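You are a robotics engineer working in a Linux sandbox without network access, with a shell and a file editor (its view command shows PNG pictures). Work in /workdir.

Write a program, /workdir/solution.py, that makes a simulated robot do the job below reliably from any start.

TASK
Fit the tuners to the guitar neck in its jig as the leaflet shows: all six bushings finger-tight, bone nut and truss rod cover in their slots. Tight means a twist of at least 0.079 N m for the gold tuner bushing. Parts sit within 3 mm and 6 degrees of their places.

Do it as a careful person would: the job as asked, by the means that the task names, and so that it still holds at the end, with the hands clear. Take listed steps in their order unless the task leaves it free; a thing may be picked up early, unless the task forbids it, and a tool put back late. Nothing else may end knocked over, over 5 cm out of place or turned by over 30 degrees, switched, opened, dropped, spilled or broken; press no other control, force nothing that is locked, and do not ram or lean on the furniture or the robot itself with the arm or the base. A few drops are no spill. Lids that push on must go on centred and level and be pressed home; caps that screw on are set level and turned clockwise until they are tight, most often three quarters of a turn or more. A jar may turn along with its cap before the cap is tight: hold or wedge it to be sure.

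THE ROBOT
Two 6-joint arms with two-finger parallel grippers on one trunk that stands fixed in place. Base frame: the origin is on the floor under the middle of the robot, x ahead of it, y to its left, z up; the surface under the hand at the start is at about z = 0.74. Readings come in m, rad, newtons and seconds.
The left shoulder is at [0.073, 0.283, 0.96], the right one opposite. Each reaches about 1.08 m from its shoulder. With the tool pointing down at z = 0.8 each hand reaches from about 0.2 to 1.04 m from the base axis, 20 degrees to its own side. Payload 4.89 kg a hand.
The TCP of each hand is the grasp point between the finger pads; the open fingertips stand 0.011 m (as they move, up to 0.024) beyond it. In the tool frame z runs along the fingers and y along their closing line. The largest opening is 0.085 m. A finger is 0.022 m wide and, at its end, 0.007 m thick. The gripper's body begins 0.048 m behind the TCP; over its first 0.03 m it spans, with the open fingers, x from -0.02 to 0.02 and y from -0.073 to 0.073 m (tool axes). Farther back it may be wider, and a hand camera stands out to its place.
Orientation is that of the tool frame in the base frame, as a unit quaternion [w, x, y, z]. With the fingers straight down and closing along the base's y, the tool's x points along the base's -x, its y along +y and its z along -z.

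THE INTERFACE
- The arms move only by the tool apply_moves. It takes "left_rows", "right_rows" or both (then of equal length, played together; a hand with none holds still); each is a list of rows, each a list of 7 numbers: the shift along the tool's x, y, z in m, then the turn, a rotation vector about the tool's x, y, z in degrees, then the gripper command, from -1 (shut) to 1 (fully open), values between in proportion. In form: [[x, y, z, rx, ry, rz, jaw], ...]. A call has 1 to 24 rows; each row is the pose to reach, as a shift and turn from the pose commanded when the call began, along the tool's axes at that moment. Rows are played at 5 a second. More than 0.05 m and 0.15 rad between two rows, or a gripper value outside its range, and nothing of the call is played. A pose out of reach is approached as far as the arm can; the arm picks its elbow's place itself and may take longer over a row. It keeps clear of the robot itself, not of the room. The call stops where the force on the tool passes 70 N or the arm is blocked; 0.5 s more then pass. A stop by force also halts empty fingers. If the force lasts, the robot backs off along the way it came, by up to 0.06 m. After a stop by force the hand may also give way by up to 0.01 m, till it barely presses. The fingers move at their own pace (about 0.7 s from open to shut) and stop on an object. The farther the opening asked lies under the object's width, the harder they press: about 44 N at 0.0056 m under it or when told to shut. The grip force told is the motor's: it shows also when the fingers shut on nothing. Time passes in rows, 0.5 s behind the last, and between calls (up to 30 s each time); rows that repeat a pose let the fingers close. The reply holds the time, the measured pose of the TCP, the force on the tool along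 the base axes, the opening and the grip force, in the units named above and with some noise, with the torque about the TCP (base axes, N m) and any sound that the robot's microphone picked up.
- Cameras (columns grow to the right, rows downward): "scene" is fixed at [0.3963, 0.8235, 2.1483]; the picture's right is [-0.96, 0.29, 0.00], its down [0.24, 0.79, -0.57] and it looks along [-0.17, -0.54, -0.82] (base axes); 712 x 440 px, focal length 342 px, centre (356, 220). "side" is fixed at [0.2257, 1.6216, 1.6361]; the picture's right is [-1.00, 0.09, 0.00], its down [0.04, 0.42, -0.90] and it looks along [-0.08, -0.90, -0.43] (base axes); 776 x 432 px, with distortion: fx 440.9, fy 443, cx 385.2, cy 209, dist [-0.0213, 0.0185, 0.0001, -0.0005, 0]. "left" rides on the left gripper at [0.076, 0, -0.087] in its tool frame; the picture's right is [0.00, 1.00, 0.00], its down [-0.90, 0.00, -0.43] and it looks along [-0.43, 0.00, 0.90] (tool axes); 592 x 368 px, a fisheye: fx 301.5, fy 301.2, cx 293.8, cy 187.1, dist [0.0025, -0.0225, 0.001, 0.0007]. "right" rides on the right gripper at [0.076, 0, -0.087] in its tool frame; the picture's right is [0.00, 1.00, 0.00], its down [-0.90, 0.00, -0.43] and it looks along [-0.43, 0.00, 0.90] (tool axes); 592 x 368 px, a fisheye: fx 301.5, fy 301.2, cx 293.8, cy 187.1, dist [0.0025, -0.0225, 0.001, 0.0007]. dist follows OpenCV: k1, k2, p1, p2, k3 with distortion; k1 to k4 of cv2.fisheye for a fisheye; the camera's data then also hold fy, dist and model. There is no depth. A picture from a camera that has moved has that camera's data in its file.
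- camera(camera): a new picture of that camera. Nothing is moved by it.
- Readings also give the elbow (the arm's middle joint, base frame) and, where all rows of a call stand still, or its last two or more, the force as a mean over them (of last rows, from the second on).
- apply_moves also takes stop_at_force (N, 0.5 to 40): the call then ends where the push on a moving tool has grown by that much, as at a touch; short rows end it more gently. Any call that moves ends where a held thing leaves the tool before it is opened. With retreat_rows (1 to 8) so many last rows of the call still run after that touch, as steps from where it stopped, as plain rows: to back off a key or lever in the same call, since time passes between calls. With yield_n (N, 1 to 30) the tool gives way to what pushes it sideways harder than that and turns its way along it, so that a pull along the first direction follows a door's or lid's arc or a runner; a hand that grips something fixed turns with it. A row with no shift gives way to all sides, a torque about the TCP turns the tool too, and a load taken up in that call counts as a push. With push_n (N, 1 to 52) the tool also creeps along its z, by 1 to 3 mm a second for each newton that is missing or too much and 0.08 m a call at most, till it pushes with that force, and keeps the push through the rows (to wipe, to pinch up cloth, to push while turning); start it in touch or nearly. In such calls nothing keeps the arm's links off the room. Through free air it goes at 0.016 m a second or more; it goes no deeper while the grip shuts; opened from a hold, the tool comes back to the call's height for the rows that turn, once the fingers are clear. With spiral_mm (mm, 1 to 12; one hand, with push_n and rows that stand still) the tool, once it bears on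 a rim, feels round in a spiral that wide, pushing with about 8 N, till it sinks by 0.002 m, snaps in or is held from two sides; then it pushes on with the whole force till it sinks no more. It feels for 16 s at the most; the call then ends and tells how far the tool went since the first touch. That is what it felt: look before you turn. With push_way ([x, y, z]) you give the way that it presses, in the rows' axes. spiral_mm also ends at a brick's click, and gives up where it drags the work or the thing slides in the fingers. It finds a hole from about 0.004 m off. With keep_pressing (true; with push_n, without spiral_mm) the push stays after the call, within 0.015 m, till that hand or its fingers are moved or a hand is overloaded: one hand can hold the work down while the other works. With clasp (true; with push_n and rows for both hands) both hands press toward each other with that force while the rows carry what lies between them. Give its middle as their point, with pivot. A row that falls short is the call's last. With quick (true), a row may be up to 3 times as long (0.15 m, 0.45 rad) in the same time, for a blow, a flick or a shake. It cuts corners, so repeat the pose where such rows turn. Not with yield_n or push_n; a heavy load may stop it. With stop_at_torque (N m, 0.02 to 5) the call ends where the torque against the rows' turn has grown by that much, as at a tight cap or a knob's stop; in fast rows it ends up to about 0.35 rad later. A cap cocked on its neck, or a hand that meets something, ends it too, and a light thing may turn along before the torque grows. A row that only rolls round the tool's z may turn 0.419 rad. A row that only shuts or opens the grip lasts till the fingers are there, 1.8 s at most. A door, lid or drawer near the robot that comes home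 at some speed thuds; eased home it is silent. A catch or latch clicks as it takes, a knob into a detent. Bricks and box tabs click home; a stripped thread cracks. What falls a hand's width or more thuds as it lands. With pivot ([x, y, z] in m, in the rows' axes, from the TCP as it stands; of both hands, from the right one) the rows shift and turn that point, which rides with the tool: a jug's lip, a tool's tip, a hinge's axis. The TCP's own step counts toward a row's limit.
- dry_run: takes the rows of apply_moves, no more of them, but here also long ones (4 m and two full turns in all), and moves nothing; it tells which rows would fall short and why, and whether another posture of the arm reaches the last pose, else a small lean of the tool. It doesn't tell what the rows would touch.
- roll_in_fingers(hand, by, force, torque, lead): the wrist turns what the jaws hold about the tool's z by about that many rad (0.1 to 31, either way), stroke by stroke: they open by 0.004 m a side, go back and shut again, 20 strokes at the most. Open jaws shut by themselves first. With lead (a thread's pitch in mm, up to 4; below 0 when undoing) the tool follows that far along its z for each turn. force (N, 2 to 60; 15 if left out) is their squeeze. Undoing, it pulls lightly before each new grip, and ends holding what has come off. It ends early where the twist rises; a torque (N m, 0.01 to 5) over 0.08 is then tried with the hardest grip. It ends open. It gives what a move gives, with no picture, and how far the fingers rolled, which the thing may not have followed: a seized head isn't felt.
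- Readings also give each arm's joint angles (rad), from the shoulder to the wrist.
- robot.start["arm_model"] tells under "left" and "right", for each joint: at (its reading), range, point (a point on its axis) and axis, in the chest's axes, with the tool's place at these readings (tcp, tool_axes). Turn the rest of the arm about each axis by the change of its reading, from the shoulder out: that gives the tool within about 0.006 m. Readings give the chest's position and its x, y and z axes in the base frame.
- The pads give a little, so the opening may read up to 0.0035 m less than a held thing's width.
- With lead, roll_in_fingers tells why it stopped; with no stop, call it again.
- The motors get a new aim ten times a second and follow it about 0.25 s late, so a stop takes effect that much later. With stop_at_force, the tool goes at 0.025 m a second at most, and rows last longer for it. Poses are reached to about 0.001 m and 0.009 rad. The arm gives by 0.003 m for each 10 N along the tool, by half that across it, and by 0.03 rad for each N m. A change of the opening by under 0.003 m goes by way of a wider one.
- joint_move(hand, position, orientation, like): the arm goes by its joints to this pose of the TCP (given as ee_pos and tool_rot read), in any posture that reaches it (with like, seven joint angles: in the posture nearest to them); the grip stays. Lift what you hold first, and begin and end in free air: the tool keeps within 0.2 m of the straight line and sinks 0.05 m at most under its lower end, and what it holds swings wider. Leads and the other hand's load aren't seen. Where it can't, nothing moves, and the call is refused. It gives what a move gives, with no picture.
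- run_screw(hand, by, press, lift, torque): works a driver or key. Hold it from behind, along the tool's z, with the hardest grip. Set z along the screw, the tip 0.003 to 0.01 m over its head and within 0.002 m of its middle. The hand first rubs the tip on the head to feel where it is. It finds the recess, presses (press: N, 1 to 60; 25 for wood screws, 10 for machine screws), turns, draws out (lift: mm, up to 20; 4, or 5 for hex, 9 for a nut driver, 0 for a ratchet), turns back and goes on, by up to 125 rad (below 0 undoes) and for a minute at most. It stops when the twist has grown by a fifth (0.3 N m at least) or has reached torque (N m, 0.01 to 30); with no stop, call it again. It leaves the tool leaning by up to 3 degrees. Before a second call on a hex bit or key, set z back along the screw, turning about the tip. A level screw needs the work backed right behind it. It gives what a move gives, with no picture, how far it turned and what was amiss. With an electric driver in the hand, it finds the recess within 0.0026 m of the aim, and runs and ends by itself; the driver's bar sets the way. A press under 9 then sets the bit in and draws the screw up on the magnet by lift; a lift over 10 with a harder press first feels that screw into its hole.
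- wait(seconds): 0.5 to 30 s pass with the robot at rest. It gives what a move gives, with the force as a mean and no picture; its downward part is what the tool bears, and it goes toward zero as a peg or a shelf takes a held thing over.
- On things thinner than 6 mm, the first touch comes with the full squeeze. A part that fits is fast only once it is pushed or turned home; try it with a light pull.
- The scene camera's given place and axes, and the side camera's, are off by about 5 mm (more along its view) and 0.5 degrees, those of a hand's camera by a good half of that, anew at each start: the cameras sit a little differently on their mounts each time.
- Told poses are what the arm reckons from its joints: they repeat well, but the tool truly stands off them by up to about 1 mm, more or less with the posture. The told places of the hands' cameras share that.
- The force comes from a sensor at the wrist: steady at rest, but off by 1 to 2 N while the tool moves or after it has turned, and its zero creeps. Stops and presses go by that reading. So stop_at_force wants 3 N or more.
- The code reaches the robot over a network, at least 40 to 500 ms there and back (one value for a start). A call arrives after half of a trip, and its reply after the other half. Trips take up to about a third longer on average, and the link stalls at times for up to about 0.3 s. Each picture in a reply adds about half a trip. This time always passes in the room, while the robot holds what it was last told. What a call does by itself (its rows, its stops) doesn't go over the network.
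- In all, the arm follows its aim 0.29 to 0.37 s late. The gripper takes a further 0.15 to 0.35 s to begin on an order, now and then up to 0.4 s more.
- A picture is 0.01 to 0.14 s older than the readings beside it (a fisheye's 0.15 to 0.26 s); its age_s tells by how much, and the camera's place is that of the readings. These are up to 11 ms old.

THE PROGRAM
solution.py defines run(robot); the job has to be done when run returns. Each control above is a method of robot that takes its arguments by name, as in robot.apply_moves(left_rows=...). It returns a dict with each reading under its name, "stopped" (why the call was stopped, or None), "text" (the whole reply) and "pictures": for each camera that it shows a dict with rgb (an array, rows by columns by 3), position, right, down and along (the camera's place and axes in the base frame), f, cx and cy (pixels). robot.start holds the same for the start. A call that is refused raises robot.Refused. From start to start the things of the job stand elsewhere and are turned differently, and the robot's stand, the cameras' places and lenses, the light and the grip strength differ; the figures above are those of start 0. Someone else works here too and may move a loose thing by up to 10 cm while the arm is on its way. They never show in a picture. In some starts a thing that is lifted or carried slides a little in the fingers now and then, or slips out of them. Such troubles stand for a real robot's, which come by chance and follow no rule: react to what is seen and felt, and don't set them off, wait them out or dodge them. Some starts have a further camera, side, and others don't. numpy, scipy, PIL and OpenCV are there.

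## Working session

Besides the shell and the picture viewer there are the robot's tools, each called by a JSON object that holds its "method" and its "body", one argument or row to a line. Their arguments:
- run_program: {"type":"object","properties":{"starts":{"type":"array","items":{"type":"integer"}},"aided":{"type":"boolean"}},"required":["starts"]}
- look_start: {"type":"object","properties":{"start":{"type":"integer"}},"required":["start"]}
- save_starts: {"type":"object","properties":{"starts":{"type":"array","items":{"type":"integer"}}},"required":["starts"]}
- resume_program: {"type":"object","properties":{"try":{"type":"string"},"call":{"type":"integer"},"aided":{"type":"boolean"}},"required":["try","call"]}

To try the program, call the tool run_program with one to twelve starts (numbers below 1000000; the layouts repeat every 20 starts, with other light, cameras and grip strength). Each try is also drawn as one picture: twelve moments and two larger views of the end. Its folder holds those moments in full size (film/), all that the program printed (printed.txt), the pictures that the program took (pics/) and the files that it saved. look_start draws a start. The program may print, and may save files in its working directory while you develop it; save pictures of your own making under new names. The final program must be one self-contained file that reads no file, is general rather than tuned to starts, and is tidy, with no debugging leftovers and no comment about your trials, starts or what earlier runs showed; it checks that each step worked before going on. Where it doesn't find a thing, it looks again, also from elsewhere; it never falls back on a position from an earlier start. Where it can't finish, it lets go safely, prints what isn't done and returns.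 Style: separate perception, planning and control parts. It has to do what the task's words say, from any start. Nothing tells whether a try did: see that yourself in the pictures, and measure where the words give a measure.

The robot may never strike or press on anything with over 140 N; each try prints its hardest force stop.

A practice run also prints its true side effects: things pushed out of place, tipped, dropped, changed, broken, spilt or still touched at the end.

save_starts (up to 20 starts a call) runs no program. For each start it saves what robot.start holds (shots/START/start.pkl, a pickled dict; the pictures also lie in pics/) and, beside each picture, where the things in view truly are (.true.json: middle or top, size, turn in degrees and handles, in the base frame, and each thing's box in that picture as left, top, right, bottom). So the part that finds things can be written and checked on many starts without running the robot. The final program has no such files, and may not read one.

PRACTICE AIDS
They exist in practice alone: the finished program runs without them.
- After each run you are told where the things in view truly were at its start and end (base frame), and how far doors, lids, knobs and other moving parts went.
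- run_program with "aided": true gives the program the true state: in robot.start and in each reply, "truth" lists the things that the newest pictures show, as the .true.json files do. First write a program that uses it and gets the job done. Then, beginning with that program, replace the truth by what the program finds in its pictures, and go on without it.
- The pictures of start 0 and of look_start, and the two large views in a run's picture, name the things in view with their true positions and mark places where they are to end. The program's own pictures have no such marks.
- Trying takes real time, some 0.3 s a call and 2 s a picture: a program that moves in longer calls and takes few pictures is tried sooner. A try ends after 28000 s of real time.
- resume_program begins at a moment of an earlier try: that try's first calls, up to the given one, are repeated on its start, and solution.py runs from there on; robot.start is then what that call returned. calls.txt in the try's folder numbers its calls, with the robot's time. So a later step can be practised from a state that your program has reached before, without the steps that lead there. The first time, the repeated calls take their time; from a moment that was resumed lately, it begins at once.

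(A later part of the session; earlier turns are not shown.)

```bash
cd /workdir && cat src/d1_fit.py src/d2_bench.py
```

```text
# ---- Fitting a shape to the edges in pictures

def trace(view, shape, pose):
    """The edge points of a shape that a view shows: their places, pixels, normals, and lengths in pixels."""
    chosen, outline = shape.visible(pose.local(view.pose.p))
    points, steps = pose(shape.points[chosen]), shape.steps[chosen] @ pose.R.T
    pixels, ahead = view.project(np.stack([points, points + steps]))
    lengths = np.linalg.norm(ahead - pixels, axis=1) * np.where(outline, 1.0, 0.7)
    normals = unit((ahead - pixels) @ [[0, 1], [-1, 0]])
    shown = sample(view.free, pixels, cv2.INTER_NEAREST) > 0
    return points[shown], pixels[shown], normals[shown], lengths[shown]


def belief(contrast):
    """From 0 to 1: how sure an edge of that contrast is."""
    return contrast ** 2 / (contrast ** 2 + 0.03 ** 2)


def agreement(view, shape, pose):
    """The mean belief in a shape's edges in a view, and their whole length in pixels."""
    _, pixels, normals, lengths = trace(view, shape, pose)
    if len(pixels) < 8:
        return 0.0, 0.0
    offsets = np.linspace(-2, 2, 17)
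    contrast = view.contrast(pixels + offsets[:, None, None] * normals, normals[None])
    beliefs = belief(contrast.max(0)) * np.exp(-(offsets[contrast.argmax(0)] / 0.9) ** 2 / 2)
    return float(np.average(beliefs, weights=lengths)), float(lengths.sum())


def mean_agreement(views, shape, pose):
    means, lengths = np.array([agreement(view, shape, pose) for view in views]).T
    return means @ lengths / lengths.sum() if lengths.sum() > 30 else 0.0


def evidence(views, shape, pose):
    """Grows with each edge of the shape that the views show, and falls with each that they do not."""
    score = sum((mean - 0.3) * length for mean, length in (agreement(view, shape, pose) for view in views))
    if shape is BUSHING:
        score += sum(np.sum(2 * brass(view, pose) - 1) for view in views) / 4
    if shape is NUT:
        score += sum(250 * np.clip(depth, 0, 0.3) - 25 for depth in slot_depths(views, pose))
    return score


def slot_depths(views, pose):
    """How much darker than their lands a nut's slots look, in each view that would show them."""
    for view in views:
        pixels = view.project(pose(LANDS_AND_SLOTS))
        shown = sample(view.free, pixels, cv2.INTER_NEAREST).all(0)
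        whole = shown[:-1:2] & shown[2::2]
        if unit(pose.local(view.pose.p))[2] > 0.35 and whole.sum() >= 3:
            light = np.log(sample(view.rgb, pixels)[..., 1].mean(0) + 10)
            yield np.median(((light[:-1:2] + light[2::2]) / 2 - light[1::2])[whole])


def brass(view, pose):
    """How golden the pixels are that a bushing at this pose would cover, its bore left out."""
    eye = pose.local(view.pose.p)
    mask = view.paint(BUSHING.bodies(pose)) & view.free
    if not 0 < eye[2] < 11 * MM:
        mask &= 1 - view.paint([pose(at_height(oval(7), 11 * (eye[2] > 0)) * MM)])
    return view.gold[mask > 0]


def refine(views, shape, pose, reaches=(3, 2, 1.5, 1.5), give=(5, 5, 5, 15, 15, 15), axes=np.eye(3), about=None):
    """Draws a pose onto the edges near it. give: its leeway along and about the given axes, in mm and degrees."""
    scale = np.concatenate([np.array(give[:3]) * MM, np.radians(give[3:])])
    about = shape.middle if about is None else about
    moved = np.zeros(6)
    for reach in reaches:
        offsets = np.linspace(-reach, reach, 13)
        slopes, misses, weights = [], [], []
        for view in views:
            points, pixels, normals, lengths = trace(view, shape, pose)
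            if len(points) < 8:
                continue
            contrast = view.contrast(pixels + offsets[:, None, None] * normals, normals[None])
            pull = (contrast * np.exp(-(offsets / reach) ** 2 / 2)[:, None]) ** 4 + 1e-16
            nudged = view.project(points + 0.1 * MM * axes.T[:, None])
            shifts = np.sum((nudged - pixels) * normals, -1).T / (0.1 * MM)
            slopes.append(np.hstack([shifts, np.cross((points - pose(about)) @ axes, shifts)]) * scale)
            misses.append(offsets @ pull / pull.sum(0))
            weights.append(lengths * belief(contrast.max(0)) / 3)
        if not slopes:
            break
        slopes, misses, weights = np.vstack(slopes), np.concatenate(misses), np.concatenate(weights)
        step, trust = np.zeros(6), weights
        for _ in range(3):
            step = np.linalg.solve(slopes.T * trust @ slopes + np.eye(6), slopes.T * trust @ misses - moved)
            trust = weights / (1 + ((misses - slopes @ step) / (0.4 * reach)) ** 2)
        moved += step
        pose = pose.turned(spin(axes @ (step * scale)[3:]), pose(about)).shifted(axes @ (step * scale)[:3])
    return pose


def search(view, shape, turns, place, radius, keep=6):
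    """Slides the shape, in each of the given turns, over the picture round a place; returns its best poses."""
    centre, eye = view.project(place), view.pose.p
    scale = view.focal[0] / np.linalg.norm(place - eye)
    stride = 2 if shape.radius * scale > 25 else 1
    span = int(radius * scale / stride) + 1
    half = span * stride + int(shape.radius * scale * 1.5) + 4
    patch = np.dstack(np.indices((2 * half + 1,) * 2)[::-1]) - half + centre
    angles = np.arange(8) * np.pi / 8
    maps = np.array([cv2.GaussianBlur(belief(view.contrast(patch, np.array([np.cos(a), np.sin(a)], np.float32))),
                                      (0, 0), 0.7 * stride) for a in angles])
    maps = np.where(sample(view.free, patch, cv2.INTER_NEAREST), maps - 0.2, 0).astype(np.float32)
    windows = np.lib.stride_tricks.sliding_window_view(maps, (2 * span * stride + 1,) * 2, axis=(1, 2))
    found = []
    for matrix in turns:
        pose = Pose(place - matrix @ shape.middle, matrix)
        _, pixels, normals, lengths = trace(view, shape, pose)
        if len(pixels) < 8:
            continue
        picks = np.searchsorted(np.cumsum(lengths), (np.arange(70) + 0.5) / 70 * lengths.sum())
        columns, rows = np.clip(np.round(pixels[picks] - centre).astype(int) + half - span * stride,
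                                0, windows.shape[1] - 1).T
        bins = np.round(np.arctan2(normals[picks, 1], normals[picks, 0]) / np.pi * 8).astype(int) % 8
        scores = windows[bins, rows, columns, ::stride, ::stride].mean(0) * lengths.sum()
        row, column = np.unravel_index(scores.argmax(), scores.shape)
        spot = view.hit(centre + (np.array([column, row]) - span) * stride, place[2])
        found.append((scores.max(), pose.shifted(spot - place)))
    best = []
    for _, pose in sorted(found, key=lambda entry: -entry[0]):
        if len(best) < keep and not any(alike(shape, pose, other, 3 * MM, 17) for other in best):
            best.append(pose)
    return best


def alike(shape, first, second, distance, degrees):
    return (np.linalg.norm(first(shape.middle) - second(shape.middle)) < distance
            and first.gap(second)[1] < degrees)


# ---- The large things on the bench

def largest_patch(views, frame, size, test):
    """The places on a plane of the largest patch whose colours pass a test in most of the views that show it."""
    flats = [Flat(view, frame, size, 2 * MM) for view in views]
    votes = sum(flat.free * np.where(test(flat.rgb, view), 1.0, -0.9) for view, flat in zip(views, flats))
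    mask = cv2.morphologyEx((votes > 0).astype(np.uint8), cv2.MORPH_OPEN, np.ones((5, 5), np.uint8))
    count, labels, stats, _ = cv2.connectedComponentsWithStats(mask)
    if count < 2:
        return np.zeros((0, 3))
    return flats[0].point(np.argwhere(labels == 1 + stats[1:, cv2.CC_STAT_AREA].argmax())[:, ::-1])


def rectangle(points):
    """The pose of the smallest level rectangle round points, with its x along the longer sides, and its measures."""
    centre, sides, yaw = cv2.minAreaRect((points[:, :2] / MM).astype(np.float32))
    return upright([*mm(*centre), points[0, 2]], yaw + 90 * (sides[0] < sides[1])), mm(max(sides), min(sides))


def find_slab(views, height, test, measures):
    """The pose of a level rectangle of a colour and of about the given measures, or None."""
    points = largest_patch(views, Pose([0.7, 0, height]), (0.9, 1.2), test)
    if len(points) < 50:
        return None
    pose, found = rectangle(points)
    return pose if np.abs(found - measures).max() < 25 * MM else None


def find_tray(views):
    """The red tray, with its pegs toward the robot."""
    tray = find_slab(views, TABLE + 10 * MM, lambda rgb, _: tints(rgb)[0] > 0.68, mm(312, 138))
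    return tray and facing(tray, X)


def find_jig(views):
    """The jig, by its blue block and the side of that on which its plank lies."""
    block = find_slab(views, TABLE + 33.5 * MM, lambda rgb, _: np.subtract(*tints(rgb)) < -0.15, mm(124, 76))
    if block := block and fit_slab(views, BLOCK, block):
        ways = [block, facing(block, -block.R[:, 0])]
        return max(ways, key=lambda way: evidence(views, PLANK, fit_slab(views, PLANK, way) or way))
    return None


def facing(pose, direction):
    """A pose or the same turned half round, whichever has its x nearer to a direction."""
    return pose if pose.R[:, 0] @ direction > 0 else pose @ upright((0, 0, 0), 180)


def fit_slab(views, shape, pose, rise=0.01, least=0.35):
    """Draws a level shape onto its edges. Returns its pose, or None if the views agree with it less than they must."""
    pose = refine(views, shape, pose, (8, 6, 4, 2, 1.5, 1.5), (5, 5, rise, 0.01, 0.01, 3), about=np.zeros(3))
    return pose if mean_agreement(views, shape, pose) > least else None


def search_slab(views, shape, pose):
    """The best pose of a level shape that may have been moved away from a pose."""
    turns = [turn(Z, yaw) @ pose.R for yaw in range(-20, 21, 2)]
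    starts = [pose, *search(views[0], shape, turns, pose(shape.middle), 0.08)]
    fits = filter(None, (fit_slab(views, shape, start) for start in starts))
    return max(fits, key=lambda fit: mean_agreement(views, shape, fit), default=pose)


def find_leaflet(views, around):
    """The leaflet, a card that leans back from its foot, as a stair of boxes."""
    paper = largest_patch(views, Pose([*around[:2], TABLE]), (0.9, 1.0),
                          lambda rgb, view: rgb[..., 2] > 1.55 * np.percentile(view.rgb[..., 2], 75))
    if len(paper) < 2000:
        return []
    outline = paper[ConvexHull(paper[:, :2]).vertices]
    sides = np.roll(outline, -1, 0) - outline
    foot = np.argmax(-sides[:, 1] * (np.abs(sides[:, 0]) < 0.7 * np.abs(sides[:, 1])))
    frame = upright(outline[foot], np.degrees(np.arctan2(sides[foot, 0], -sides[foot, 1])))
    depth, along, _ = frame.local(paper).T / MM
    ends = along[depth < 40].min() - 10, along[depth < 40].max() + 10
    return [frame(box((height / 1.6 - 15, 220), ends, (0, height)) * MM) for height in range(20, 300, 20)]


def ring_map(flat):
    """High where the map shows the bright ring of a tuner hole."""
    half = int(8.5 * MM / flat.pitch)
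    radius = np.hypot(*np.mgrid[-half:half + 1, -half:half + 1]) * flat.pitch / MM
    bands = [np.exp(-0.5 * ((radius - middle) / 0.45) ** 2) for middle in (5.7, 7.1, 4.2)]
    kernel = sum(share * band / band.sum() for share, band in zip((1, -0.75, -0.25), bands))
    return cv2.filter2D(np.log(flat.rgb[..., :2].sum(2) + 20), -1, kernel.astype(np.float32)) * flat.free


def ring_pattern(views, around, size, turns):
    """Where the six rings show best in a level area round a pose, as (how well, the headstock's pose)."""
    flats = [Flat(view, around, size, 0.7 * MM) for view in views]
    rings = sum(cv2.dilate(np.clip(ring_map(flat), 0, 0.25), np.ones((4, 4), np.uint8)) for flat in flats)
    rings = (rings / np.maximum(sum(flat.free * 1.0 for flat in flats), 1)).astype(np.float32)
    best = (0.0, None)
    for degrees in turns:
        shifts = np.round(HOLES @ turn(Z, degrees).T / flats[0].pitch).astype(int)
        score = np.sort([np.roll(rings, (-y, -x), (0, 1)) for x, y, _ in shifts], axis=0)[:4].mean(0)
        if score.max() > best[0]:
            cell = np.unravel_index(score.argmax(), score.shape)[::-1]
            best = (score.max(), Pose(flats[0].point(cell), around.R @ turn(Z, degrees)))
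    return best


def find_headstock(views, around, size, turns, rises):
    """Searches for the headstock at some heights round a pose. Returns its pose or None."""
    patterns = [ring_pattern(views, around.shifted(Z * rise), size, turns) for rise in rises]
    for score, rough in sorted(patterns, key=lambda pattern: -pattern[0]):
        if score > 0.03 and (neck := fit_headstock(views, rough, (9, 9, 20, 5, 2, 9))):
            return neck
    return None


def ring_pixels(view, neck, reach):
    """For each hole's ring that a view shows within reach of its expected place: its number and its pixel."""
    flat = Flat(view, neck, (0.096 + 2 * reach, 0.062 + 2 * reach), 0.25 * MM)
    rings, span, found = ring_map(flat), int(reach / flat.pitch), []
    for number, (column, row) in enumerate(np.round(flat.cell(neck(HOLES))).astype(int)):
        window = rings[row - span:row + span + 1, column - span:column + span + 1]
        down, right = np.unravel_index(window.argmax(), window.shape)
        row, column = row - span + down, column - span + right
        if window.max() > 0.1 and max(abs(down - span), abs(right - span)) < span:
            near = rings[row - 1:row + 2, column - 1:column + 2]
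            fine = [(line[2] - line[0]) / (2 * (2 * line[1] - line[0] - line[2]) + 1e-9) for line in (near[1], near[:, 1])]
            found.append((number, view.project(flat.point(np.add([column, row], fine)))))
    return found


def fit_headstock(views, neck, give=(9, 9, 9, 0, 0, 9), camera=None):
    """The neck's pose from its six rings; with a camera, that camera's place on its tool as well.

    give is the leeway along and about the neck's axes, in mm and degrees. Returns None if the rings do not agree.
    """
    scale = np.concatenate([mm(*give[:3]), np.radians(give[3:]), mm(3, 3, 8), np.radians([0.5, 0.5, 0.5])])
    mount, values = camera.mount if camera else None, np.zeros(12 if camera else 6)

    def apply(values):
        change = values * scale[:len(values)]
        if camera:
            camera.mount = mount @ Pose(change[6:9], spin(change[9:]))
        return neck @ Pose(change[:3], spin(change[3:6]))

    def misses(values):
        holes = apply(values)(HOLES)
        return np.concatenate([view.project(holes[number]) - pixel for view, number, pixel in seen] + [0.3 * values])

    for reach in mm(9, 4, 2):
        seen = [(view, *ring) for view in views for ring in ring_pixels(view, apply(values), reach)]
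        if len(seen) < (15 if camera else 4):
            break
        values = least_squares(misses, values, loss="soft_l1", f_scale=0.4).x
    else:
        if np.median(np.abs(misses(values)[:2 * len(seen)])) < 0.5:
            return apply(values)
    apply(0 * values)
    return None


def fit_fretboard(views, neck):
    """Turns the neck's pose about its headstock onto the edges of its fretboard. None if the views do not show it."""
    neck = refine(views, FRETBOARD, neck, (10, 8, 6, 4, 2, 1.5, 1.5), (0.5, 0.01, 0.01, 0.01, 1, 1), neck.R, np.zeros(3))
    return neck if mean_agreement(views, FRETBOARD, neck) > 0.3 else None
```

```bash
cd /workdir && cat src/d3_parts.py src/d4_model.py src/e_arm.py
```

```text
# ---- The loose parts

GOLDEN, ROUND, LONG = (BUSHING,), (TUNER, COVER), (NUT,)  # the parts that a kind of spot in a picture may be


class Lead:
    """A place where a loose part of some kind may lie. Once it has been looked at closely it has a shape and a pose."""

    def __init__(self, place, strength, kind):
        self.place, self.strength, self.kind = place, strength, kind
        self.shape = self.pose = None

    def identify(self, shape, pose):
        self.shape, self.pose, self.place, self.kind = shape, pose, pose(shape.middle), (shape,)
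        return self

    def bodies(self):
        if self.shape:
            return self.shape.bodies(self.pose)
        width, height = {GOLDEN: (20, 12), LONG: (44, 6)}.get(self.kind, (40, 42))
        return [prism(oval(width, count=12), -10, height) * MM + self.place]


def apart(first, second):
    """The level distance between places."""
    return np.linalg.norm((np.asarray(first) - second)[..., :2], axis=-1)


def spot_map(image, flat, radius):
    """High where an image over a map has a round bright spot of about this radius."""
    width, free = radius / flat.pitch, flat.free.astype(np.float32)
    smooth = cv2.GaussianBlur(image * free, (0, 0), width) / (cv2.GaussianBlur(free, (0, 0), width) + 1e-6)
    xx, xy, yy = (cv2.Sobel(smooth, -1, dx, 2 - dx, scale=width ** 2 / 4) for dx in (2, 1, 0))
    return np.maximum(-(xx + yy) / 2 - 0.7 * np.hypot((xx - yy) / 2, xy), 0)


def bar_map(flat):
    """High where a map has a bright bar as long and as wide as the nut."""
    rim, (rows, columns) = int(40 * MM / flat.pitch), flat.free.shape
    thick = np.pad(cv2.morphologyEx(flat.light, cv2.MORPH_OPEN, disc(1)), rim, mode="edge")
    cells, bars = np.dstack(np.mgrid[-6:7, -6:7][::-1]) * flat.pitch, []
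    for degrees in range(0, 180, 10):
        way = turn(Z, degrees)[:2, :2]
        kernel = np.exp(-0.5 * np.sum((cells @ way / mm(3.5, 1)) ** 2, -1)).astype(np.float32)
        smooth = cv2.filter2D(thick, -1, kernel / kernel.sum())

        def at(along, across):
            column, row = np.round(way @ mm(along, across) / flat.pitch).astype(int) + rim
            return smooth[row:row + rows, column:column + columns]

        around = [at(-31, 0), at(31, 0), *((at(-10, side) + at(10, side)) / 2 for side in (-9, 9))]
        bars.append(np.min([at(-15, 0), at(0, 0), at(15, 0)], axis=0) - np.max(around, axis=0))
    return np.maximum(np.max(bars, axis=0), 0)


def find_leads(views, place, radius, ground, clutter):
    """The spots that views show on the ground round a place, strongest first. Those on clutter count less."""
    sums, weights = 0, 1e-3
    for view in views:
        flat = Flat(view, Pose([*place[:2], 7 * MM]), (2 * radius + 0.06,) * 2, 1.25 * MM, ground)
        spots = np.array([spot_map(np.clip(-tints(flat.rgb)[1], 0, 2), flat, 4.5 * MM),
                          np.maximum(spot_map(flat.light, flat, 5 * MM), spot_map(flat.light, flat, 10 * MM)),
                          0.3 * bar_map(flat)])
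        covered = sample(cv2.dilate(view.paint(clutter), disc(3)), flat.pixels, cv2.INTER_NEAREST)
        shown = np.array([cv2.erode(flat.free.astype(np.uint8), disc(radius)) for radius in (4, 4, 14)])
        steep = flat.rays[..., 2]  # seen from straight above, brass is white with glare
        weight = shown * np.array([steep ** 8 * (1.01 - steep) * 10, steep ** 10, steep ** 10])
        weight *= ~ground.hides(flat.points, flat.rays)
        sums, weights = sums + weight * spots * (1 - 0.8 * covered), weights + weight
    leads = []
    for kind, strength in zip((GOLDEN, ROUND, LONG), (sums / weights).astype(np.float32)):
        peaks = (strength == cv2.dilate(strength, disc(8))) & (strength > 0.03) & (apart(flat.points, place) < radius)
        leads += [Lead(spot, float(value), kind) for spot, value in zip(flat.points[peaks], strength[peaks])]
    return sorted(leads, key=lambda lead: -lead.strength)


# For each shape: the leans in which it lies still on a level surface, and others that it has when propped on something.
STEADY = {TUNER: [turn(X, 0), turn(Y, 90), turn(Y, -90), turn(X, -90)],
          BUSHING: [turn(X, 0), turn(X, 180), turn(X, 46), turn(X, 102)],
          NUT: [turn(X, 0), turn(Y, 90), turn(Y, -90), turn(Y, 180)],
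          COVER: [turn(X, 0), turn(X, 180), turn(X, 35), turn(X, -35)]}
PROPPED = {TUNER: [turn(X, 20), turn(X, -20), turn(Y, 20), turn(Y, -20)],
           BUSHING: [turn(X, 92) @ turn(Z, 30)], NUT: [], COVER: []}


def resting_turns(shape):
    """The orientations in which a part may lie, coarsely spaced."""
    turns = []
    for lean in STEADY[shape] + PROPPED[shape]:
        level = abs(lean[2, 2]) > 0.99
        step = {BUSHING: 10 if level else 15, NUT: 6}.get(shape, 10)
        span = {BUSHING: 60, COVER: 180, NUT: 180}.get(shape, 360) if level else 360
        turns += [turn(Z, yaw) @ lean for yaw in range(0, span, step)]
    return turns


def lower(view, shape, pose, ground):
    """Slides a pose along a view's line of sight until it rests on the ground."""
    ray = unit(pose(shape.middle) - view.pose.p)
    for _ in range(2):
        pose = pose.shifted(ray * ground.gap(pose(shape.skin), -2) / -ray[2])
    return pose


def steadied(shape, pose):
    """The nearest pose in which the part would lie still on a level surface, and how far it is in degrees."""
    up = pose.R[2]
    ups = [lean[2] for lean in STEADY[shape]]
    if shape is BUSHING:
        ups = [np.array([*unit(up[:2]) * np.hypot(*other[:2]), other[2]]) for other in ups]
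    nearest = max(ups, key=lambda other: other @ up)
    return pose.turned(swing(pose.R @ nearest, Z), pose(shape.middle)), angle_between(nearest, up)


def polish(views, shape, pose, ground):
    """Fits a part freely and as lying still, and returns the better fit as (score, pose)."""
    free = refine(views, shape, pose, give=(5, 5, 3, 10, 10, 15))
    still, lean = steadied(shape, free)
    fits = [({TUNER: 0.9, NUT: 0.75}.get(shape, 0.8), free)]
    if lean < 25:
        still = lower(views[0], shape, still, ground)
        fits.append((1.0, refine(views, shape, still, (2, 1.5, 1.5), (3, 3, 0.1, 0.01, 0.01, 10))))

    def score(weight, pose):
        points = pose(shape.skin)
        afloat = max(ground.gap(points, 2), -ground.gap(points, -2), 1.5 * MM) - 1.5 * MM
        return weight * evidence(views, shape, pose) * max(1 - afloat / (15 * MM), 0.7)

    return max(((score(*fit), fit[1]) for fit in fits), key=lambda fit: fit[0])


def locate(views, shape, place, ground):
    """The best fit of a shape near a place, as (score, pose). The first view looks straight down."""
    turns, starts = resting_turns(shape), []
    for standing in (True, False):
        leans = [matrix for matrix in turns if (matrix[2, 2] > 0.9) == standing]
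        starts += search(views[0], shape, leans, place, 0.7 * shape.radius + 2 * MM, 30 if shape is BUSHING else 6)
    starts = [refine(views, shape, lower(views[0], shape, pose, ground), (4, 2), (4, 4, 1, 3, 3, 8)) for pose in starts]
    starts = sorted(starts, key=lambda pose: -evidence(views, shape, pose))[:4]
    if shape is NUT and starts:  # its outline is much the same on whichever side it lies
        best = starts[0]
        starts += [best.turned(turn(best.R[:, 1], roll), best(NUT.middle)) for roll in (90, 180, 270)]
    return max((polish(views, shape, pose, ground) for pose in starts), key=lambda fit: fit[0], default=(0, None))


def plausible(views, shape, pose):
    """Whether the views bear out a part at a pose, by its edges and its colour."""
    edges = mean_agreement(views, shape, pose)
    if shape is BUSHING:
        return edges > 0.3 and np.concatenate([brass(view, pose) for view in views]).mean() > 0.45
    if shape is NUT and max(slot_depths(views, pose), default=0) < 0.12 and not stands_out(views, pose):
        return False
    return edges > 0.41 and (shape is TUNER or pale(views, shape.bodies(pose)))


def stands_out(views, pose):
    """Whether a nut that has fallen over, and may be hiding its slots, shows as a bright bar."""
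    flats = [Flat(view, Pose(pose(NUT.middle)), mm(80, 80), 1.25 * MM) for view in views]
    return pose.tilt > 45 and np.median([bar_map(flat)[29:36, 29:36].max() for flat in flats]) > 0.5


def pale(views, bodies):
    """Whether the views show bodies as nearly white, and brighter than what lies round them."""
    inner, outer = [], []
    for view in views:
        mask = view.paint(bodies)
        inner.append(view.rgb[(mask & view.free) > 0])
        outer.append(view.rgb[(cv2.dilate(mask, disc(7)) & view.free) > cv2.dilate(mask, disc(2))])
    inner, outer = (np.median(np.vstack(colours), axis=0) for colours in (inner, outer))
    return np.abs(tints(inner)).max() < 0.6 and inner[1] > 1.15 * outer[1]


def find_seated(views, shape, seat):
    """The pose of the part that sits in a seat, or None. A bushing may have any yaw and be anywhere on its thread."""
    starts = [seat]
    if shape is BUSHING:
        starts = [seat @ upright(-Z * THREAD * share, yaw) for share in (0, 0.5, 1) for yaw in (0, 20, 40)]
    if shape is NUT:
        starts = [seat @ Pose(Y * along) for along in mm(0, -3.5, 3.5, -7, 7)]
    give = (2, 2, 2, 4, 0.3 if shape is NUT else 4, 8)  # the nut's slot keeps it from rolling
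    pose = max((refine(views, shape, start, (4, 3, 2, 1.5, 1.5), give, seat.R) for start in starts),
               key=lambda pose: evidence(views, shape, pose))
    off, degrees = pose(shape.middle) - seat(shape.middle), pose.gap(seat)[1]
    if shape is BUSHING:
        off, degrees = off - Z * np.clip(off[2], -THREAD, 0), pose.tilt / 2
    return pose if np.linalg.norm(off) < 2.3 * MM and degrees < 5 and plausible(views, shape, pose) else None


# ---- What is known of the bench

class Bench:
    """The poses of the large things, the leads to the loose parts, and the seats that are filled."""

    def __init__(self):
        self.jig = self.tray = self.board = self.neck = None
        self.leaflet, self.leads, self.setbacks = [], [], []
        self.surveyed = self.neck_fitted = False
        self.filled = {shape: set() for shape in SEATS}
        self.fast = {shape: set() for shape in SEATS}  # the seats whose parts have been turned or pressed home

    def open_seats(self, shape):
        return [number for number in range(len(SEATS[shape])) if number not in self.filled[shape]]

    def seat(self, shape, number):
        return self.jig @ SEATS[shape][number]

    def fitted(self):
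        """The parts that are in their seats, as (shape, pose)."""
        return [(shape, self.seat(shape, number)) for shape in SEATS for number in self.filled[shape]]

    def note_seat(self, shape, number, filled):
        """Notes whether a seat is filled. A part that has come out of it will be looked for there."""
        place = self.seat(shape, number)(shape.middle)
        if filled:
            self.filled[shape].add(number)
            self.leads = [lead for lead in self.leads if apart(lead.place, place) > 8 * MM]
        elif number in self.filled[shape]:
            self.filled[shape].discard(number)
            self.fast[shape].discard(number)
            self.expect(shape, place)

    def over_jig(self, place):
        along, across, _ = self.jig.local(place) / MM
        return -600 < along < 90 and abs(across) < 70

    def furniture(self):
        """The bodies of the things on which a loose part may lie."""
        things = [(JIG, self.jig), (BOARD, self.board), (NECK, self.neck), (TRAY, self.tray)]
        things += self.fitted() if self.jig else []
        return [body for shape, pose in things if pose for body in shape.bodies(pose)]

    def clutter(self):
        """The bodies of the things that look like loose parts from afar."""
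        bodies = [body for shape, pose in self.fitted() for body in shape.bodies(pose)]
        return bodies + [self.neck(mark) for mark in NECK_MARKS if self.neck] + [self.jig(LABEL)] + self.leaflet

    def ground(self, place, half=0.15):
        return Relief(self.furniture(), place, half)

    def relief(self, place, without=None, half=0.4, pitch=MM):
        """A relief of all that the hands must keep clear of."""
        loose = [lead for lead in self.leads if lead.shape or lead.strength > 0.14 and not self.over_jig(lead.place)]
        bodies = [body for lead in loose if lead is not without for body in lead.bodies()]
        return Relief(bodies + self.furniture() + self.leaflet, place, half, pitch)

    def skyline(self):
        """A coarse relief of all that is in reach."""
        return self.relief((0.6, 0), half=0.8, pitch=4 * MM)

    def explains(self, place):
        """Whether a place lies on a part that is already known."""
        return any(apart(lead.pose(lead.shape.skin), place).min() < 5 * MM for lead in self.leads if lead.shape)

    def expect(self, shape, place):
        """Notes that a part has been left near a place."""
        self.leads.append(Lead(place, 1.0, (shape,)))

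    def glance(self, views, place, radius):
        """Renews the leads round a place from views that were taken from afar."""
        fresh = find_leads(views, place, radius, self.ground(place, radius + 0.1), self.clutter())
        self.leads = [lead for lead in self.leads if apart(lead.place, place) >= radius] + fresh

    def study(self, views, place, radius=0.06):
        """Finds the shapes and the poses of the parts round a place from close views."""
        ground, near = self.ground(place), [lead for lead in self.leads if apart(lead.place, place) < radius]
        self.leads = [lead for lead in self.leads if lead not in near]
        fresh = [lead for lead in find_leads(views, place, radius, ground, self.clutter())
                 if lead.strength > (0.03 if apart(lead.place, place) < 0.015 else 0.1)]
        fresh.sort(key=lambda lead: (LONG, GOLDEN, ROUND).index(lead.kind))
        for lead in [lead for lead in near if lead.shape or lead.strength == 1] + fresh[:14]:
            if not self.explains(lead.place) and self.recognise(views, lead, ground):
                self.leads.append(lead)
        self.leads = [lead for lead in self.leads if lead.shape or not self.explains(lead.place)]

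    def recognise(self, views, lead, ground):
        """Gives a lead the shape and the pose that fit best. Tells whether any does."""
        fits = [(*locate(views, shape, lead.place, ground), shape) for shape in lead.kind if self.open_seats(shape)]
        for _, pose, shape in sorted(fits, key=lambda fit: -fit[0]):
            if pose and plausible(views, shape, pose) and not self.taken(pose(shape.middle)):
                if shape is NUT and pose.tilt < 45:
                    way = self.jig.R[:, 0] * -1 if self.over_jig(lead.place) else self.tray.R[:, 0]
                    pose = facing(pose, way)
                return lead.identify(shape, pose)
        return None

    def taken(self, place):
        """Whether a known part, loose or fitted, has its middle at a place."""
        middles = [pose(shape.middle) for shape, pose in self.fitted()] + [lead.place for lead in self.leads if lead.shape]
        return any(np.linalg.norm(middle - place) < 8 * MM for middle in middles)

    def promise(self, lead, shape):
        """How well a lead is worth following in the search for a part. One that lies on the jig is in the way."""
        if lead.shape:
            worth = (lead.shape is shape) * (1.5 if self.over_jig(lead.place) else 0.9)
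        else:
            worth = lead.strength * (1.0 if shape in lead.kind else 0.35)
        return worth * 0.4 ** sum(apart(lead.place, place) < 0.015 for place in self.setbacks)

    def best_lead(self, shape):
        return max(self.leads, key=lambda lead: self.promise(lead, shape), default=None)


# ======================================================================================================================
# Planning
# ======================================================================================================================

HOVER = 0.035  # how far from a part, or from its seat, the hand stops to look
ABOVE_ALL = TABLE + 0.06  # no loose part stands as high
HOUSING = 0.065 * unit([way for way in itertools.product((-1, 0, 1), repeat=3) if any(way)])


class Arm:
    """What one arm can reach, from the model that the robot tells of it."""

    def __init__(self, start, side):
        model = start["arm_model"][side]
        chest = Pose(start["chest position"], np.array(start["chest axes"]).T)
        joints = [i for i, (low, high) in enumerate(model["range"]) if high > low]
        base, shoulder, elbow, wrist, _, hand = chest(np.array(model["point"])[joints])
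        axes = np.array(model["axis"])[joints] @ chest.R.T
        across, tcp = axes[1], chest(model["tcp"])
        pivot = chest(model["point"][joints[4]])
        centre = pivot + axes[4] * np.dot(hand - pivot, axes[4])

        def in_plane(v):
            return np.linalg.norm(v - across * np.dot(v, across))

        self.base = np.array([*base[:2], shoulder[2]])
        self.offset = np.dot(centre - base, across)
        self.tool_length = np.linalg.norm(tcp - centre)
        self.wrist_length = in_plane(centre - wrist)
        self.span = in_plane(elbow - shoulder) + in_plane(wrist - elbow)
        self.roll_limit = np.degrees(model["range"][joints[5]][1])

    def posture(self, tool):
        """The share of its span that the arm uses, its last joint's angle, and the places of its wrist's housings."""
        along = tool.R[:, 2]
        centre = tool.p - self.tool_length * along
        out = centre - self.base
        heading = np.arctan2(out[1], out[0]) - np.arcsin(np.clip(self.offset / np.hypot(*out[:2]), -1, 1))
        across = np.array([-np.sin(heading), np.cos(heading), 0.0])
        link = unit(np.cross(along, across))
        wrist = centre - self.wrist_length * link
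        stretch = np.linalg.norm(wrist - self.base - self.offset * across) / self.span
        roll = np.degrees(np.arctan2(np.dot(link, tool.R[:, 1]), -np.dot(link, tool.R[:, 0])))
        return stretch, roll, np.array([centre, wrist, wrist - self.offset * across])

    def heading(self, place):
        return np.degrees(np.arctan2(*(place - self.base)[1::-1]))

    def skin(self, tool, *openings):
        """Points on the wrist, and on the hand at each of the openings."""
        housings = self.posture(tool)[2][:, None] + HOUSING
        return np.vstack([housings.reshape(-1, 3), *(tool(hand_skin(round(opening / MM))) for opening in openings)])

    def reaches(self, tool, spare_roll=8.0):
        stretch, roll, housings = self.posture(tool)
        return (0.25 < stretch < 0.985 and abs(roll) < self.roll_limit - spare_roll
                and housings[:, 2].min() > TABLE + 0.105)

    def drawn_in(self, tool):
        """A pose, drawn toward the shoulder if the arm's span falls short of it."""
        for _ in range(100):
            if self.posture(tool)[0] < 0.99:
                break
            tool = tool.shifted(2 * MM * unit((self.base - tool.p) * (1, 1, 0)))
        return tool

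    def path(self, start, goal, step, step_degrees):
        """Poses along a straight line; the tool rolls the way round that its last joint allows."""
        lean = spin_of(swing(Z, start.R.T @ goal.R[:, 2]))
        rest = spin(lean).T @ start.R.T @ goal.R
        roll = np.degrees(np.arctan2(rest[1, 0], rest[0, 0]))
        roll += 360 * np.round((self.posture(goal)[1] - self.posture(start)[1] - roll) / 360)
        count = max(np.linalg.norm(goal.p - start.p) / step,
                    np.hypot(roll, np.degrees(np.linalg.norm(lean))) / step_degrees * 1.1)
        count = max(1, int(np.ceil(count)))
        return [self.drawn_in(Pose(start.p + (goal.p - start.p) * t, start.R @ spin(lean * t) @ turn(Z, roll * t)))
                for t in np.arange(1, count + 1) / count]
```

```bash
cd /workdir && cat src/f_plan.py src/g_hand.py
```

```text
def lack_of_height(skyline, points):
    """By how much points must rise to pass well over everything."""
    return max(0.012 - skyline.gap(points, 3), ABOVE_ALL - points[:, 2].min())


def free_height(hand, goal, skyline):
    """The height of the TCP at which a hand, with what it holds, passes over everything on its way to a goal."""
    heights = []
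    for tool in [hand.pose] + hand.arm.path(hand.pose, goal, 0.02, 12):
        points = hand.arm.skin(tool, hand.width, hand.opening)
        if hand.grasp:
            points = np.vstack([points, (tool @ hand.grasp.held)(hand.grasp.shape.skin)])
        heights.append(tool.p[2] + lack_of_height(skyline, points))
    return max(heights)


def vantage(hand, skyline, target, bearing=0.0, tilt=0.0, off=8.0, distance=0.16):
    """A free pose in reach from which a hand's camera sees a target, or None.

    The tool turns by bearing from the arm's direction and points out by tilt; the line of sight lies off beyond that.
    """
    for share, more, farther in itertools.product((1, 0.5, 0), (0, 10, 20, 30), (0, 0.02, 0.05, 0.09)):
        matrix = turn(Z, hand.arm.heading(target) + share * bearing) @ turn(Y, -tilt - more) @ DOWN
        ray = matrix @ turn(Y, -off) @ Z
        tool = Pose(target - (distance + farther) * ray - matrix @ hand.camera.mount.p, matrix)
        if hand.arm.reaches(tool) and lack_of_height(skyline, hand.arm.skin(tool, hand.opening, WIDEST)) <= 0:
            return tool
    return None


# ---- Taking hold of a part

class Pinch:
    """A way to hold a part: across one of its solids, on its axis at a height, closing at one of some yaws (mm).

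    depths: how far the fingertips may reach beyond that place, the best first. seats: whether it serves for fitting.
    """

    def __init__(self, solid, height, width, depths, yaws=None, cost=0.0, seats=True):
        self.solid, self.centre, self.width = solid, mm(0, 0, height), width * MM
        self.depths, self.yaws, self.cost, self.seats = mm(*depths), yaws, cost, seats

    def closing_lines(self, pose):
        """The directions, level or nearly, along which the fingers may close."""
        level = np.degrees(np.arctan2(pose.R[2, 0], -pose.R[2, 1])) if pose.tilt > 1 else 0.0
        yaws = np.array(self.yaws) if self.yaws else level + np.arange(0, 180, 15)
        lines = [pose.R @ turn(Z, yaw) @ X for yaw in [*yaws, *yaws + 180]]
        return [line for line in lines if abs(line[2]) < 0.25]


PINCHES = {TUNER: [Pinch(2, 30, 6, (9, 6, 3))],
           BUSHING: [Pinch(2, 8, 11.8, (2.5,), (30, 90, 150)), Pinch(2, 8, 12.5, (2.5,), cost=0.6),
                     Pinch(1, 3.6, 15, (5, 3.5, 2.3), cost=1.5)],
           NUT: [Pinch(0, 5.5, 6, (2.3,), (0,)),
                 Pinch(0, 4.3, 43, (3, 1.5, 0, -2.3), (90,), cost=3.0, seats=False)],
           COVER: [Pinch(1, 7.5, 24, (2.5,), (90,)), Pinch(1, 7.5, 38, (2.5,), (0,), cost=1.5)]}


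class Grasp:
    """A hand's hold on a part: the part's pose in the tool's frame, its width, and the opening that frees it."""

    def __init__(self, hand, shape, held, width, opening, cost=0.0):
        self.hand, self.shape, self.held, self.width, self.opening, self.cost = hand, shape, held, width, opening, cost

    def tool(self, pose):
        """The tool's pose that goes with a pose of the part."""
        return pose @ self.held.inverse()

    def reaches(self, tool):
        return all(self.hand.arm.reaches(pose) for pose in (tool, tool.backed(HOVER), tool.shifted(Z * 0.06)))


def tool_matrix(line, lean):
    """The tool's orientation that closes along a line and leans about it by so many degrees from straight down."""
    along = turn(line, lean) @ unit(line * line[2] - Z)
    return np.column_stack([np.cross(line, along), line, along])


def between_pads(points, tip, spare):
    """Which points, in the tool's frame, lie between the pads if these are taken larger by a spare length."""
    return (np.abs(points[:, 0]) < 11 * MM + spare) & (points[:, 2] < tip + spare)


def square_holds(shape, pose, to_seat=False):
    """The tool's poses in a part's own pinches, as (cost, width, pose), the best first."""
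    options, slant = [], 58 if to_seat else 180  # the most degrees that the tool may be off the part's axis
    for pinch in filter(lambda pinch: pinch.seats or not to_seat, PINCHES[shape]):
        for line, lean in itertools.product(pinch.closing_lines(pose), np.arange(-60, 61, 7.5)):
            matrix = tool_matrix(line, lean)
            askew = angle_between(matrix[:, 2], -pose.R[:, 2])
            cost = pinch.cost + (min(askew, 60) / 25) ** 2 + (lean / 35) ** 2 + 4 * abs(line[2]) + 0.2 * matrix[0, 0]
            options += [(cost + (pinch.depths[0] - depth) / (4 * MM) + (aside / (6 * MM)) ** 2, pinch, matrix, aside, depth)
                        for depth in pinch.depths for aside in mm(0, 3, -3, 6, -6, 8.5, -8.5) if askew <= slant]
    for cost, pinch, matrix, aside, depth in sorted(options, key=lambda option: option[0]):
        tip = fingertip(pinch.width)
        tool = Pose(pose(pinch.centre) + matrix @ [aside, 0, depth - tip], matrix)
        rest = (tool.inverse() @ pose)(shape.skin[shape.skin_owner != pinch.solid])
        if not np.any(between_pads(rest, tip, 1 * MM) & (np.abs(rest[:, 1]) > pinch.width / 2) | (rest[:, 2] < tip - 42 * MM)):
            yield cost, pinch.width, tool


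def rough_holds(shape, pose):
    """Any poses of the tool in which the pads meet a part at two places that face each other, the best first."""
    options, skin, middle = [], pose(shape.skin), pose(shape.skin.mean(0))
    for yaw, lean in itertools.product(range(0, 360, 6), (0, 15, -15, 30, -30)):
        frame = Pose(middle, tool_matrix(turn(Z, yaw) @ X, lean))
        points = frame.local(skin)
        for aside, tip in itertools.product(mm(0, 4, -4, 7, -7, 10, -10, 14, -14), mm(8, 4, 2, 0, -2, -4)):
            sure, near = (points[between_pads(points - aside * X, tip, spare)] for spare in mm(-1.5, 1))
            if len(sure) < 12:
                continue
            low, high = sure[:, 1].min(), sure[:, 1].max()
            first, second = (sure[np.abs(sure[:, 1] - side) < 0.4 * MM][:, ::2] for side in (low, high))
            offset = np.linalg.norm(np.maximum(np.maximum(first.min(0) - second.max(0), second.min(0) - first.max(0)), 0))
            skew, width = offset / (high - low + 1e-9), high - low
            if skew < 0.25 and width > 5 * MM and np.ptp(near[:, 1]) < width + 0.7 * MM:
                lever = np.linalg.norm(first.mean(0) + second.mean(0)) / 2
                cost = 10 * skew + lever / (5 * MM) + (lean / 25) ** 2 + abs(aside) / (8 * MM) - tip / (4 * MM)
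                options.append((cost, width, frame @ Pose([aside, (low + high) / 2, tip - fingertip(width)])))
    return sorted(options, key=lambda option: option[0])


def grasps(hands, shape, pose, holds, relief, shunned):
    """The holds on a part that are free and in reach, as grasps, the best first. The first hand is preferred."""
    ready, order = [], itertools.count()
    for cost, width, tool in holds:
        while ready and ready[0][0] <= cost:
            yield heapq.heappop(ready)[2]
        tips = box(mm(*range(-11, 12, 2)), np.outer((-1, 1), width / 2 + mm(-1.5, 1, 3.5, 6)).ravel(), (fingertip(width),))
        if relief.gap(tool(tips)) < 1 * MM:
            continue
        cost += 3 * sum(np.all(np.less(tool.gap(other), (0.015, 25))) for other in shunned)
        for hand in filter(lambda hand: hand.arm.reaches(tool), hands):
            for room, margin, tight in ((6 * MM, 3, 0.0), (4 * MM, 2, 0.5), (2.5 * MM, 1, 1.5)):
                grasp = Grasp(hand, shape, tool.inverse() @ pose, width, width + 2 * room,
                              cost + tight + (hand is not hands[0]))
                if relief.gap(hand.arm.skin(tool, grasp.opening), margin) >= 1 * MM and grasp.reaches(tool):
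                    heapq.heappush(ready, (grasp.cost, next(order), grasp))
                    break
    yield from (entry[2] for entry in sorted(ready))


# ---- Putting a part in its seat, or down on the tray

class Seating:
    """How a part goes into its seat (mm).

    yaws: those that it may have there. drop: how far above it the fingers may let go. slack: how far above that
    the hand may stop with the part surely in. hops: the places to try, the nearest first, while it bears on a rim.
    """

    def __init__(self, yaws, drop, slack, hops):
        self.yaws, self.drop, self.slack = yaws, drop * MM, slack * MM
        self.hops = sorted(hops * MM, key=np.linalg.norm)[:13]


GRID = box(range(-2, 3), range(-2, 3), (0,))
SEATING = {TUNER: Seating((0,), 0, 1.8, 1.3 * GRID), BUSHING: Seating(range(0, 360, 15), 5, 4, 1.8 * GRID),
           NUT: Seating((0,), 2.6, 1.2, box((0, 0.7, -0.7, 1.3, -1.3, 2, -2), (0,), (0,))),
           COVER: Seating((0, 180), 2.5, 2.5, 1.1 * GRID)}


def shortfall(grasp, tool, relief):
    """How far above this pose the hand meets something on its way down; below zero if it has room to spare."""
    return -relief.gap(grasp.hand.arm.skin(tool, grasp.width, grasp.width + 8 * MM), 2)


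def placement(grasp, jig, numbers, relief):
    """The best seat for a part in this grasp, as (cost, its number, the part's pose in the jig's frame), or None."""
    seating, options = SEATING[grasp.shape], []
    for number in numbers:
        for seat in (SEATS[grasp.shape][number] @ upright((0, 0, 0), yaw) for yaw in seating.yaws):
            tool = grasp.tool(jig @ seat)
            if grasp.reaches(tool) and (short := shortfall(grasp, tool, relief)) <= seating.drop:
                stretch, roll, _ = grasp.hand.arm.posture(tool)
                options.append((max(short / MM + 3, 0) / 3 + abs(roll) / 400 + stretch ** 8 / 2, number, seat))
        if options:
            break
    return min(options, key=lambda option: option[0], default=None)


def plan_fit(candidates, jig, numbers, relief):
    """Among grasps, the one that best takes its part straight to a seat, or None."""
    best, least = None, np.inf
    for grasp in itertools.islice(candidates, 250):
        if grasp.cost + 0.3 > least:
            break
        option = placement(grasp, jig, numbers, relief)
        if option and grasp.cost + option[0] < least:
            best, least = grasp, grasp.cost + option[0]
    return best


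def landings(grasp, pose):
    """Ways to let a part down by tipping the tool about its closing line, as (cost, the part's orientation)."""
    tips = box(mm(-11, 11), (0,), (fingertip(grasp.width),))
    for degrees in np.arange(-120, 121, 7.5):
        part = pose.turned(turn(grasp.tool(pose).R[:, 1], degrees))
        tool = grasp.tool(part)
        if tool.tilt >= 120:
            still, lean = steadied(grasp.shape, part)
            fall = max(part(grasp.shape.corners)[:, 2].min() - tool(tips)[:, 2].min() + 1 * MM, 0)
            if lean <= 25 and fall < 8 * MM:
                yield still.tilt / 10 + lean / 8 + fall / (1.5 * MM), part.R


def tray_spot(grasp, matrix, tray, relief):
    """The tool's pose that lets a part down on the free end of the tray in an orientation, but for its yaw; or None."""
    shape, arm = grasp.shape, grasp.hand.arm
    places = [tray(mm(x, y, 0)) for x in (40, 10, 70, 100) for y in (-25, 0, 25)]
    rings = [at_height(oval(width), 1) * MM for width in (20, 50, 80)]
    places.sort(key=lambda place: -sum(relief.gap(place + ring, 10) > 0 for ring in rings))
    for place in places:
        outward = arm.heading(place) - np.degrees(np.arctan2(-matrix[1, 2], -matrix[0, 2]))
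        for yaw in sorted(range(-180, 180, 30), key=abs):
            part = Pose(place, turn(Z, outward + yaw) @ matrix)
            part = part.shifted(place - part(shape.middle))
            part = part.shifted(Z * (place[2] - part(shape.corners)[:, 2].min()))
            tool = grasp.tool(part)
            short = max(shortfall(grasp, tool, relief) + 1 * MM, 0)
            if grasp.reaches(tool) and short < 9 * MM and relief.gap(part(shape.skin), 10) > -1 * MM:
                return tool.shifted(Z * short)
    return None


def plan_set_down(candidates, pose, tray, relief):
    """Among grasps, the one that lets a part down on the tray most nearly upright: (grasp, the tool's pose) or None."""
    distinct = {}
    for grasp in itertools.islice(candidates, 1500):
        distinct.setdefault((grasp.hand, *np.round(grasp.held.p / MM), *np.round(grasp.held.R[:, 2], 2)), grasp)
    options = [(cost + grasp.cost / 2, grasp, matrix) for grasp in itertools.islice(distinct.values(), 250)
               for cost, matrix in landings(grasp, pose)]
    for _, grasp, matrix in sorted(options, key=lambda option: option[0])[:30]:
        if tool := tray_spot(grasp, matrix, tray, relief):
            return grasp, tool
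    return None


def plan_handling(bench, hands, lead, shunned):
    """What to do with a part: (grasp, None) to fit it, (grasp, the tool's pose) to put it on the tray first, or None."""
    shape, pose = lead.shape, lead.pose
    around, jig, tray = (bench.relief(place, lead) for place in (lead.place, bench.jig.p, bench.tray.p))

    def free(holds):
        return grasps(hands, shape, pose, holds, around, shunned)

    if grasp := plan_fit(free(square_holds(shape, pose, to_seat=True)), bench.jig, bench.open_seats(shape), jig):
        return grasp, None
    return (plan_set_down(free(square_holds(shape, pose)), pose, bench.tray, tray)
            or plan_set_down(free(rough_holds(shape, pose)), pose, bench.tray, tray))


# ======================================================================================================================
# Control
# ======================================================================================================================

class Setback(Exception):
    """A step did not come out as planned."""


class Hand:
    """Moves one arm and its gripper, and takes pictures with its camera."""

    def __init__(self, robot, side, readings):
        self.robot, self.side, self.readings = robot, side, readings
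        self.arm = Arm(robot.start, side)
        self.camera = Camera(robot.start["pictures"][side], self.pose)
        self.home = Pose([0.42, 0.55 if side == "left" else -0.55, 1.0], DOWN)
        self.aim, self.width = self.pose, WIDEST  # the pose and the opening that it has been told
        self.grasp = None  # its hold on the part that it carries

    def read(self, name):
        return self.readings[f"{self.side}_{name}"]

    @property
    def pose(self):
        w, x, y, z = self.read("tool_rot")
        return Pose(self.read("ee_pos"), Rotation.from_quat([x, y, z, w]).as_matrix())

    @property
    def opening(self):
        return self.read("opening")

    def holds(self, width):
        return max(width - 4.5 * MM, 1.5 * MM) < self.opening < width + 3 * MM

    def check_hold(self):
        if not self.holds(self.grasp.width):
            raise Setback(f"the {self.grasp.shape.name} has left the fingers")

    def call(self, control, **arguments):
        try:
            reply = getattr(self.robot, control)(**arguments)
        except self.robot.Refused as refusal:
            raise Setback(f"{control} was refused: {refusal}") from refusal
        self.readings.update(reply)
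        self.aim = self.pose
        return reply

    def play(self, poses, **options):
        """Plays poses as rows, in as many calls as they need. Returns why it was stopped, or None."""
        poses = list(poses)
        while poses:
            back, rows = self.aim.inverse(), []
            while poses and len(rows) < 24:
                step = back @ poses[0]
                twist = np.degrees(spin_of(step.R))
                if rows and np.linalg.norm(twist) > 170:
                    break
                rows.append([*step.p.tolist(), *twist.tolist(), float(2 * self.width / WIDEST - 1)])
                last = poses.pop(0)
            if stopped := self.call("apply_moves", **{f"{self.side}_rows": rows}, **options)["stopped"]:
                return stopped
            if last.gap(self.pose)[0] < 3 * MM:  # the joints move in small steps, so only half of a miss is taken as real
                self.aim = last.halfway(self.pose)
        return None

    def go(self, *goals, step=0.02, step_degrees=7.5, rest=1):
        """Moves in straight lines through the goals."""
        poses, start = [], self.aim
        for goal in goals:
            poses += self.arm.path(start, goal, step, step_degrees)
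            poses += poses[-1:] * (rest if goal is goals[-1] else 1)
            start = goal
        if stopped := self.play(poses, quick=bool(step > 0.04 or step_degrees > 8)):
            raise Setback(f"the {self.side} hand was stopped: {stopped}")

    def travel(self, goal, height, pace=1.0):
        """Goes up to a height that is free, across, and down to the goal."""
        here = self.aim
        top = max(height, min(here.p[2], goal.p[2]))
        stops = [pose.shifted(Z * (top - pose.p[2])) for pose in (here, goal) if pose.p[2] < top - 0.002]
        self.go(*stops, goal, step=0.05 * pace, step_degrees=16 * pace, rest=2)
        if np.any(np.greater(self.pose.gap(goal), (0.01, 4))):
            raise Setback(f"the {self.side} hand fell short of its goal")

    def swing_to(self, goal):
        """Goes through free air by the arm's joints, where a straight line fails."""
        x, y, z, w = Rotation.from_matrix(goal.R).as_quat().tolist()
        self.call("joint_move", hand=self.side, position=goal.p.tolist(), orientation=[w, x, y, z],
                  like=list(self.robot.start[f"{self.side}_joint angles"]))

    def settle(self, goal):
        """Moves to a goal nearby and takes out what the move leaves over."""
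        for _ in range(3):
            if np.all(np.less(self.aim.gap(goal), (0.3 * MM, 0.3))):
                break
            self.go(goal, step=0.01)

    def feel(self, goal, force=4.0, step=1.5 * MM):
        """Moves toward a goal until the hand meets something. Tells whether it did."""
        return self.play(self.arm.path(self.aim, goal, step, 2) + [goal], stop_at_force=force) is not None

    def grip(self, width):
        self.width = float(np.clip(width, 0, WIDEST))
        self.play([self.aim] * 2)

    def let_go(self, opening):
        """Opens the fingers and draws them back."""
        self.grasp = None
        self.grip(opening)
        self.go(self.aim.backed(HOVER), step=0.012, rest=2)

    def twist(self, radians, torque):
        """Turns a bushing along its thread by up to an angle, stroke by stroke. Tells whether the torque was reached."""
        way, left = np.sign(radians), abs(radians)
        while left > 0.5:
            reply = self.call("roll_in_fingers", hand=self.side, by=float(way * min(left, 30)), force=15, torque=torque,
                              lead=float(way * PITCH / MM))
            self.width = self.opening
            if reply["stopped"]:
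                return "torque" in reply["stopped"]
            left -= max(abs(reply["fingers rolled"]), 1)
        return False

    def look(self):
        picture = self.robot.camera(camera=self.side)["pictures"][self.side]
        return View(picture, self.pose, self.opening, self.camera)
```

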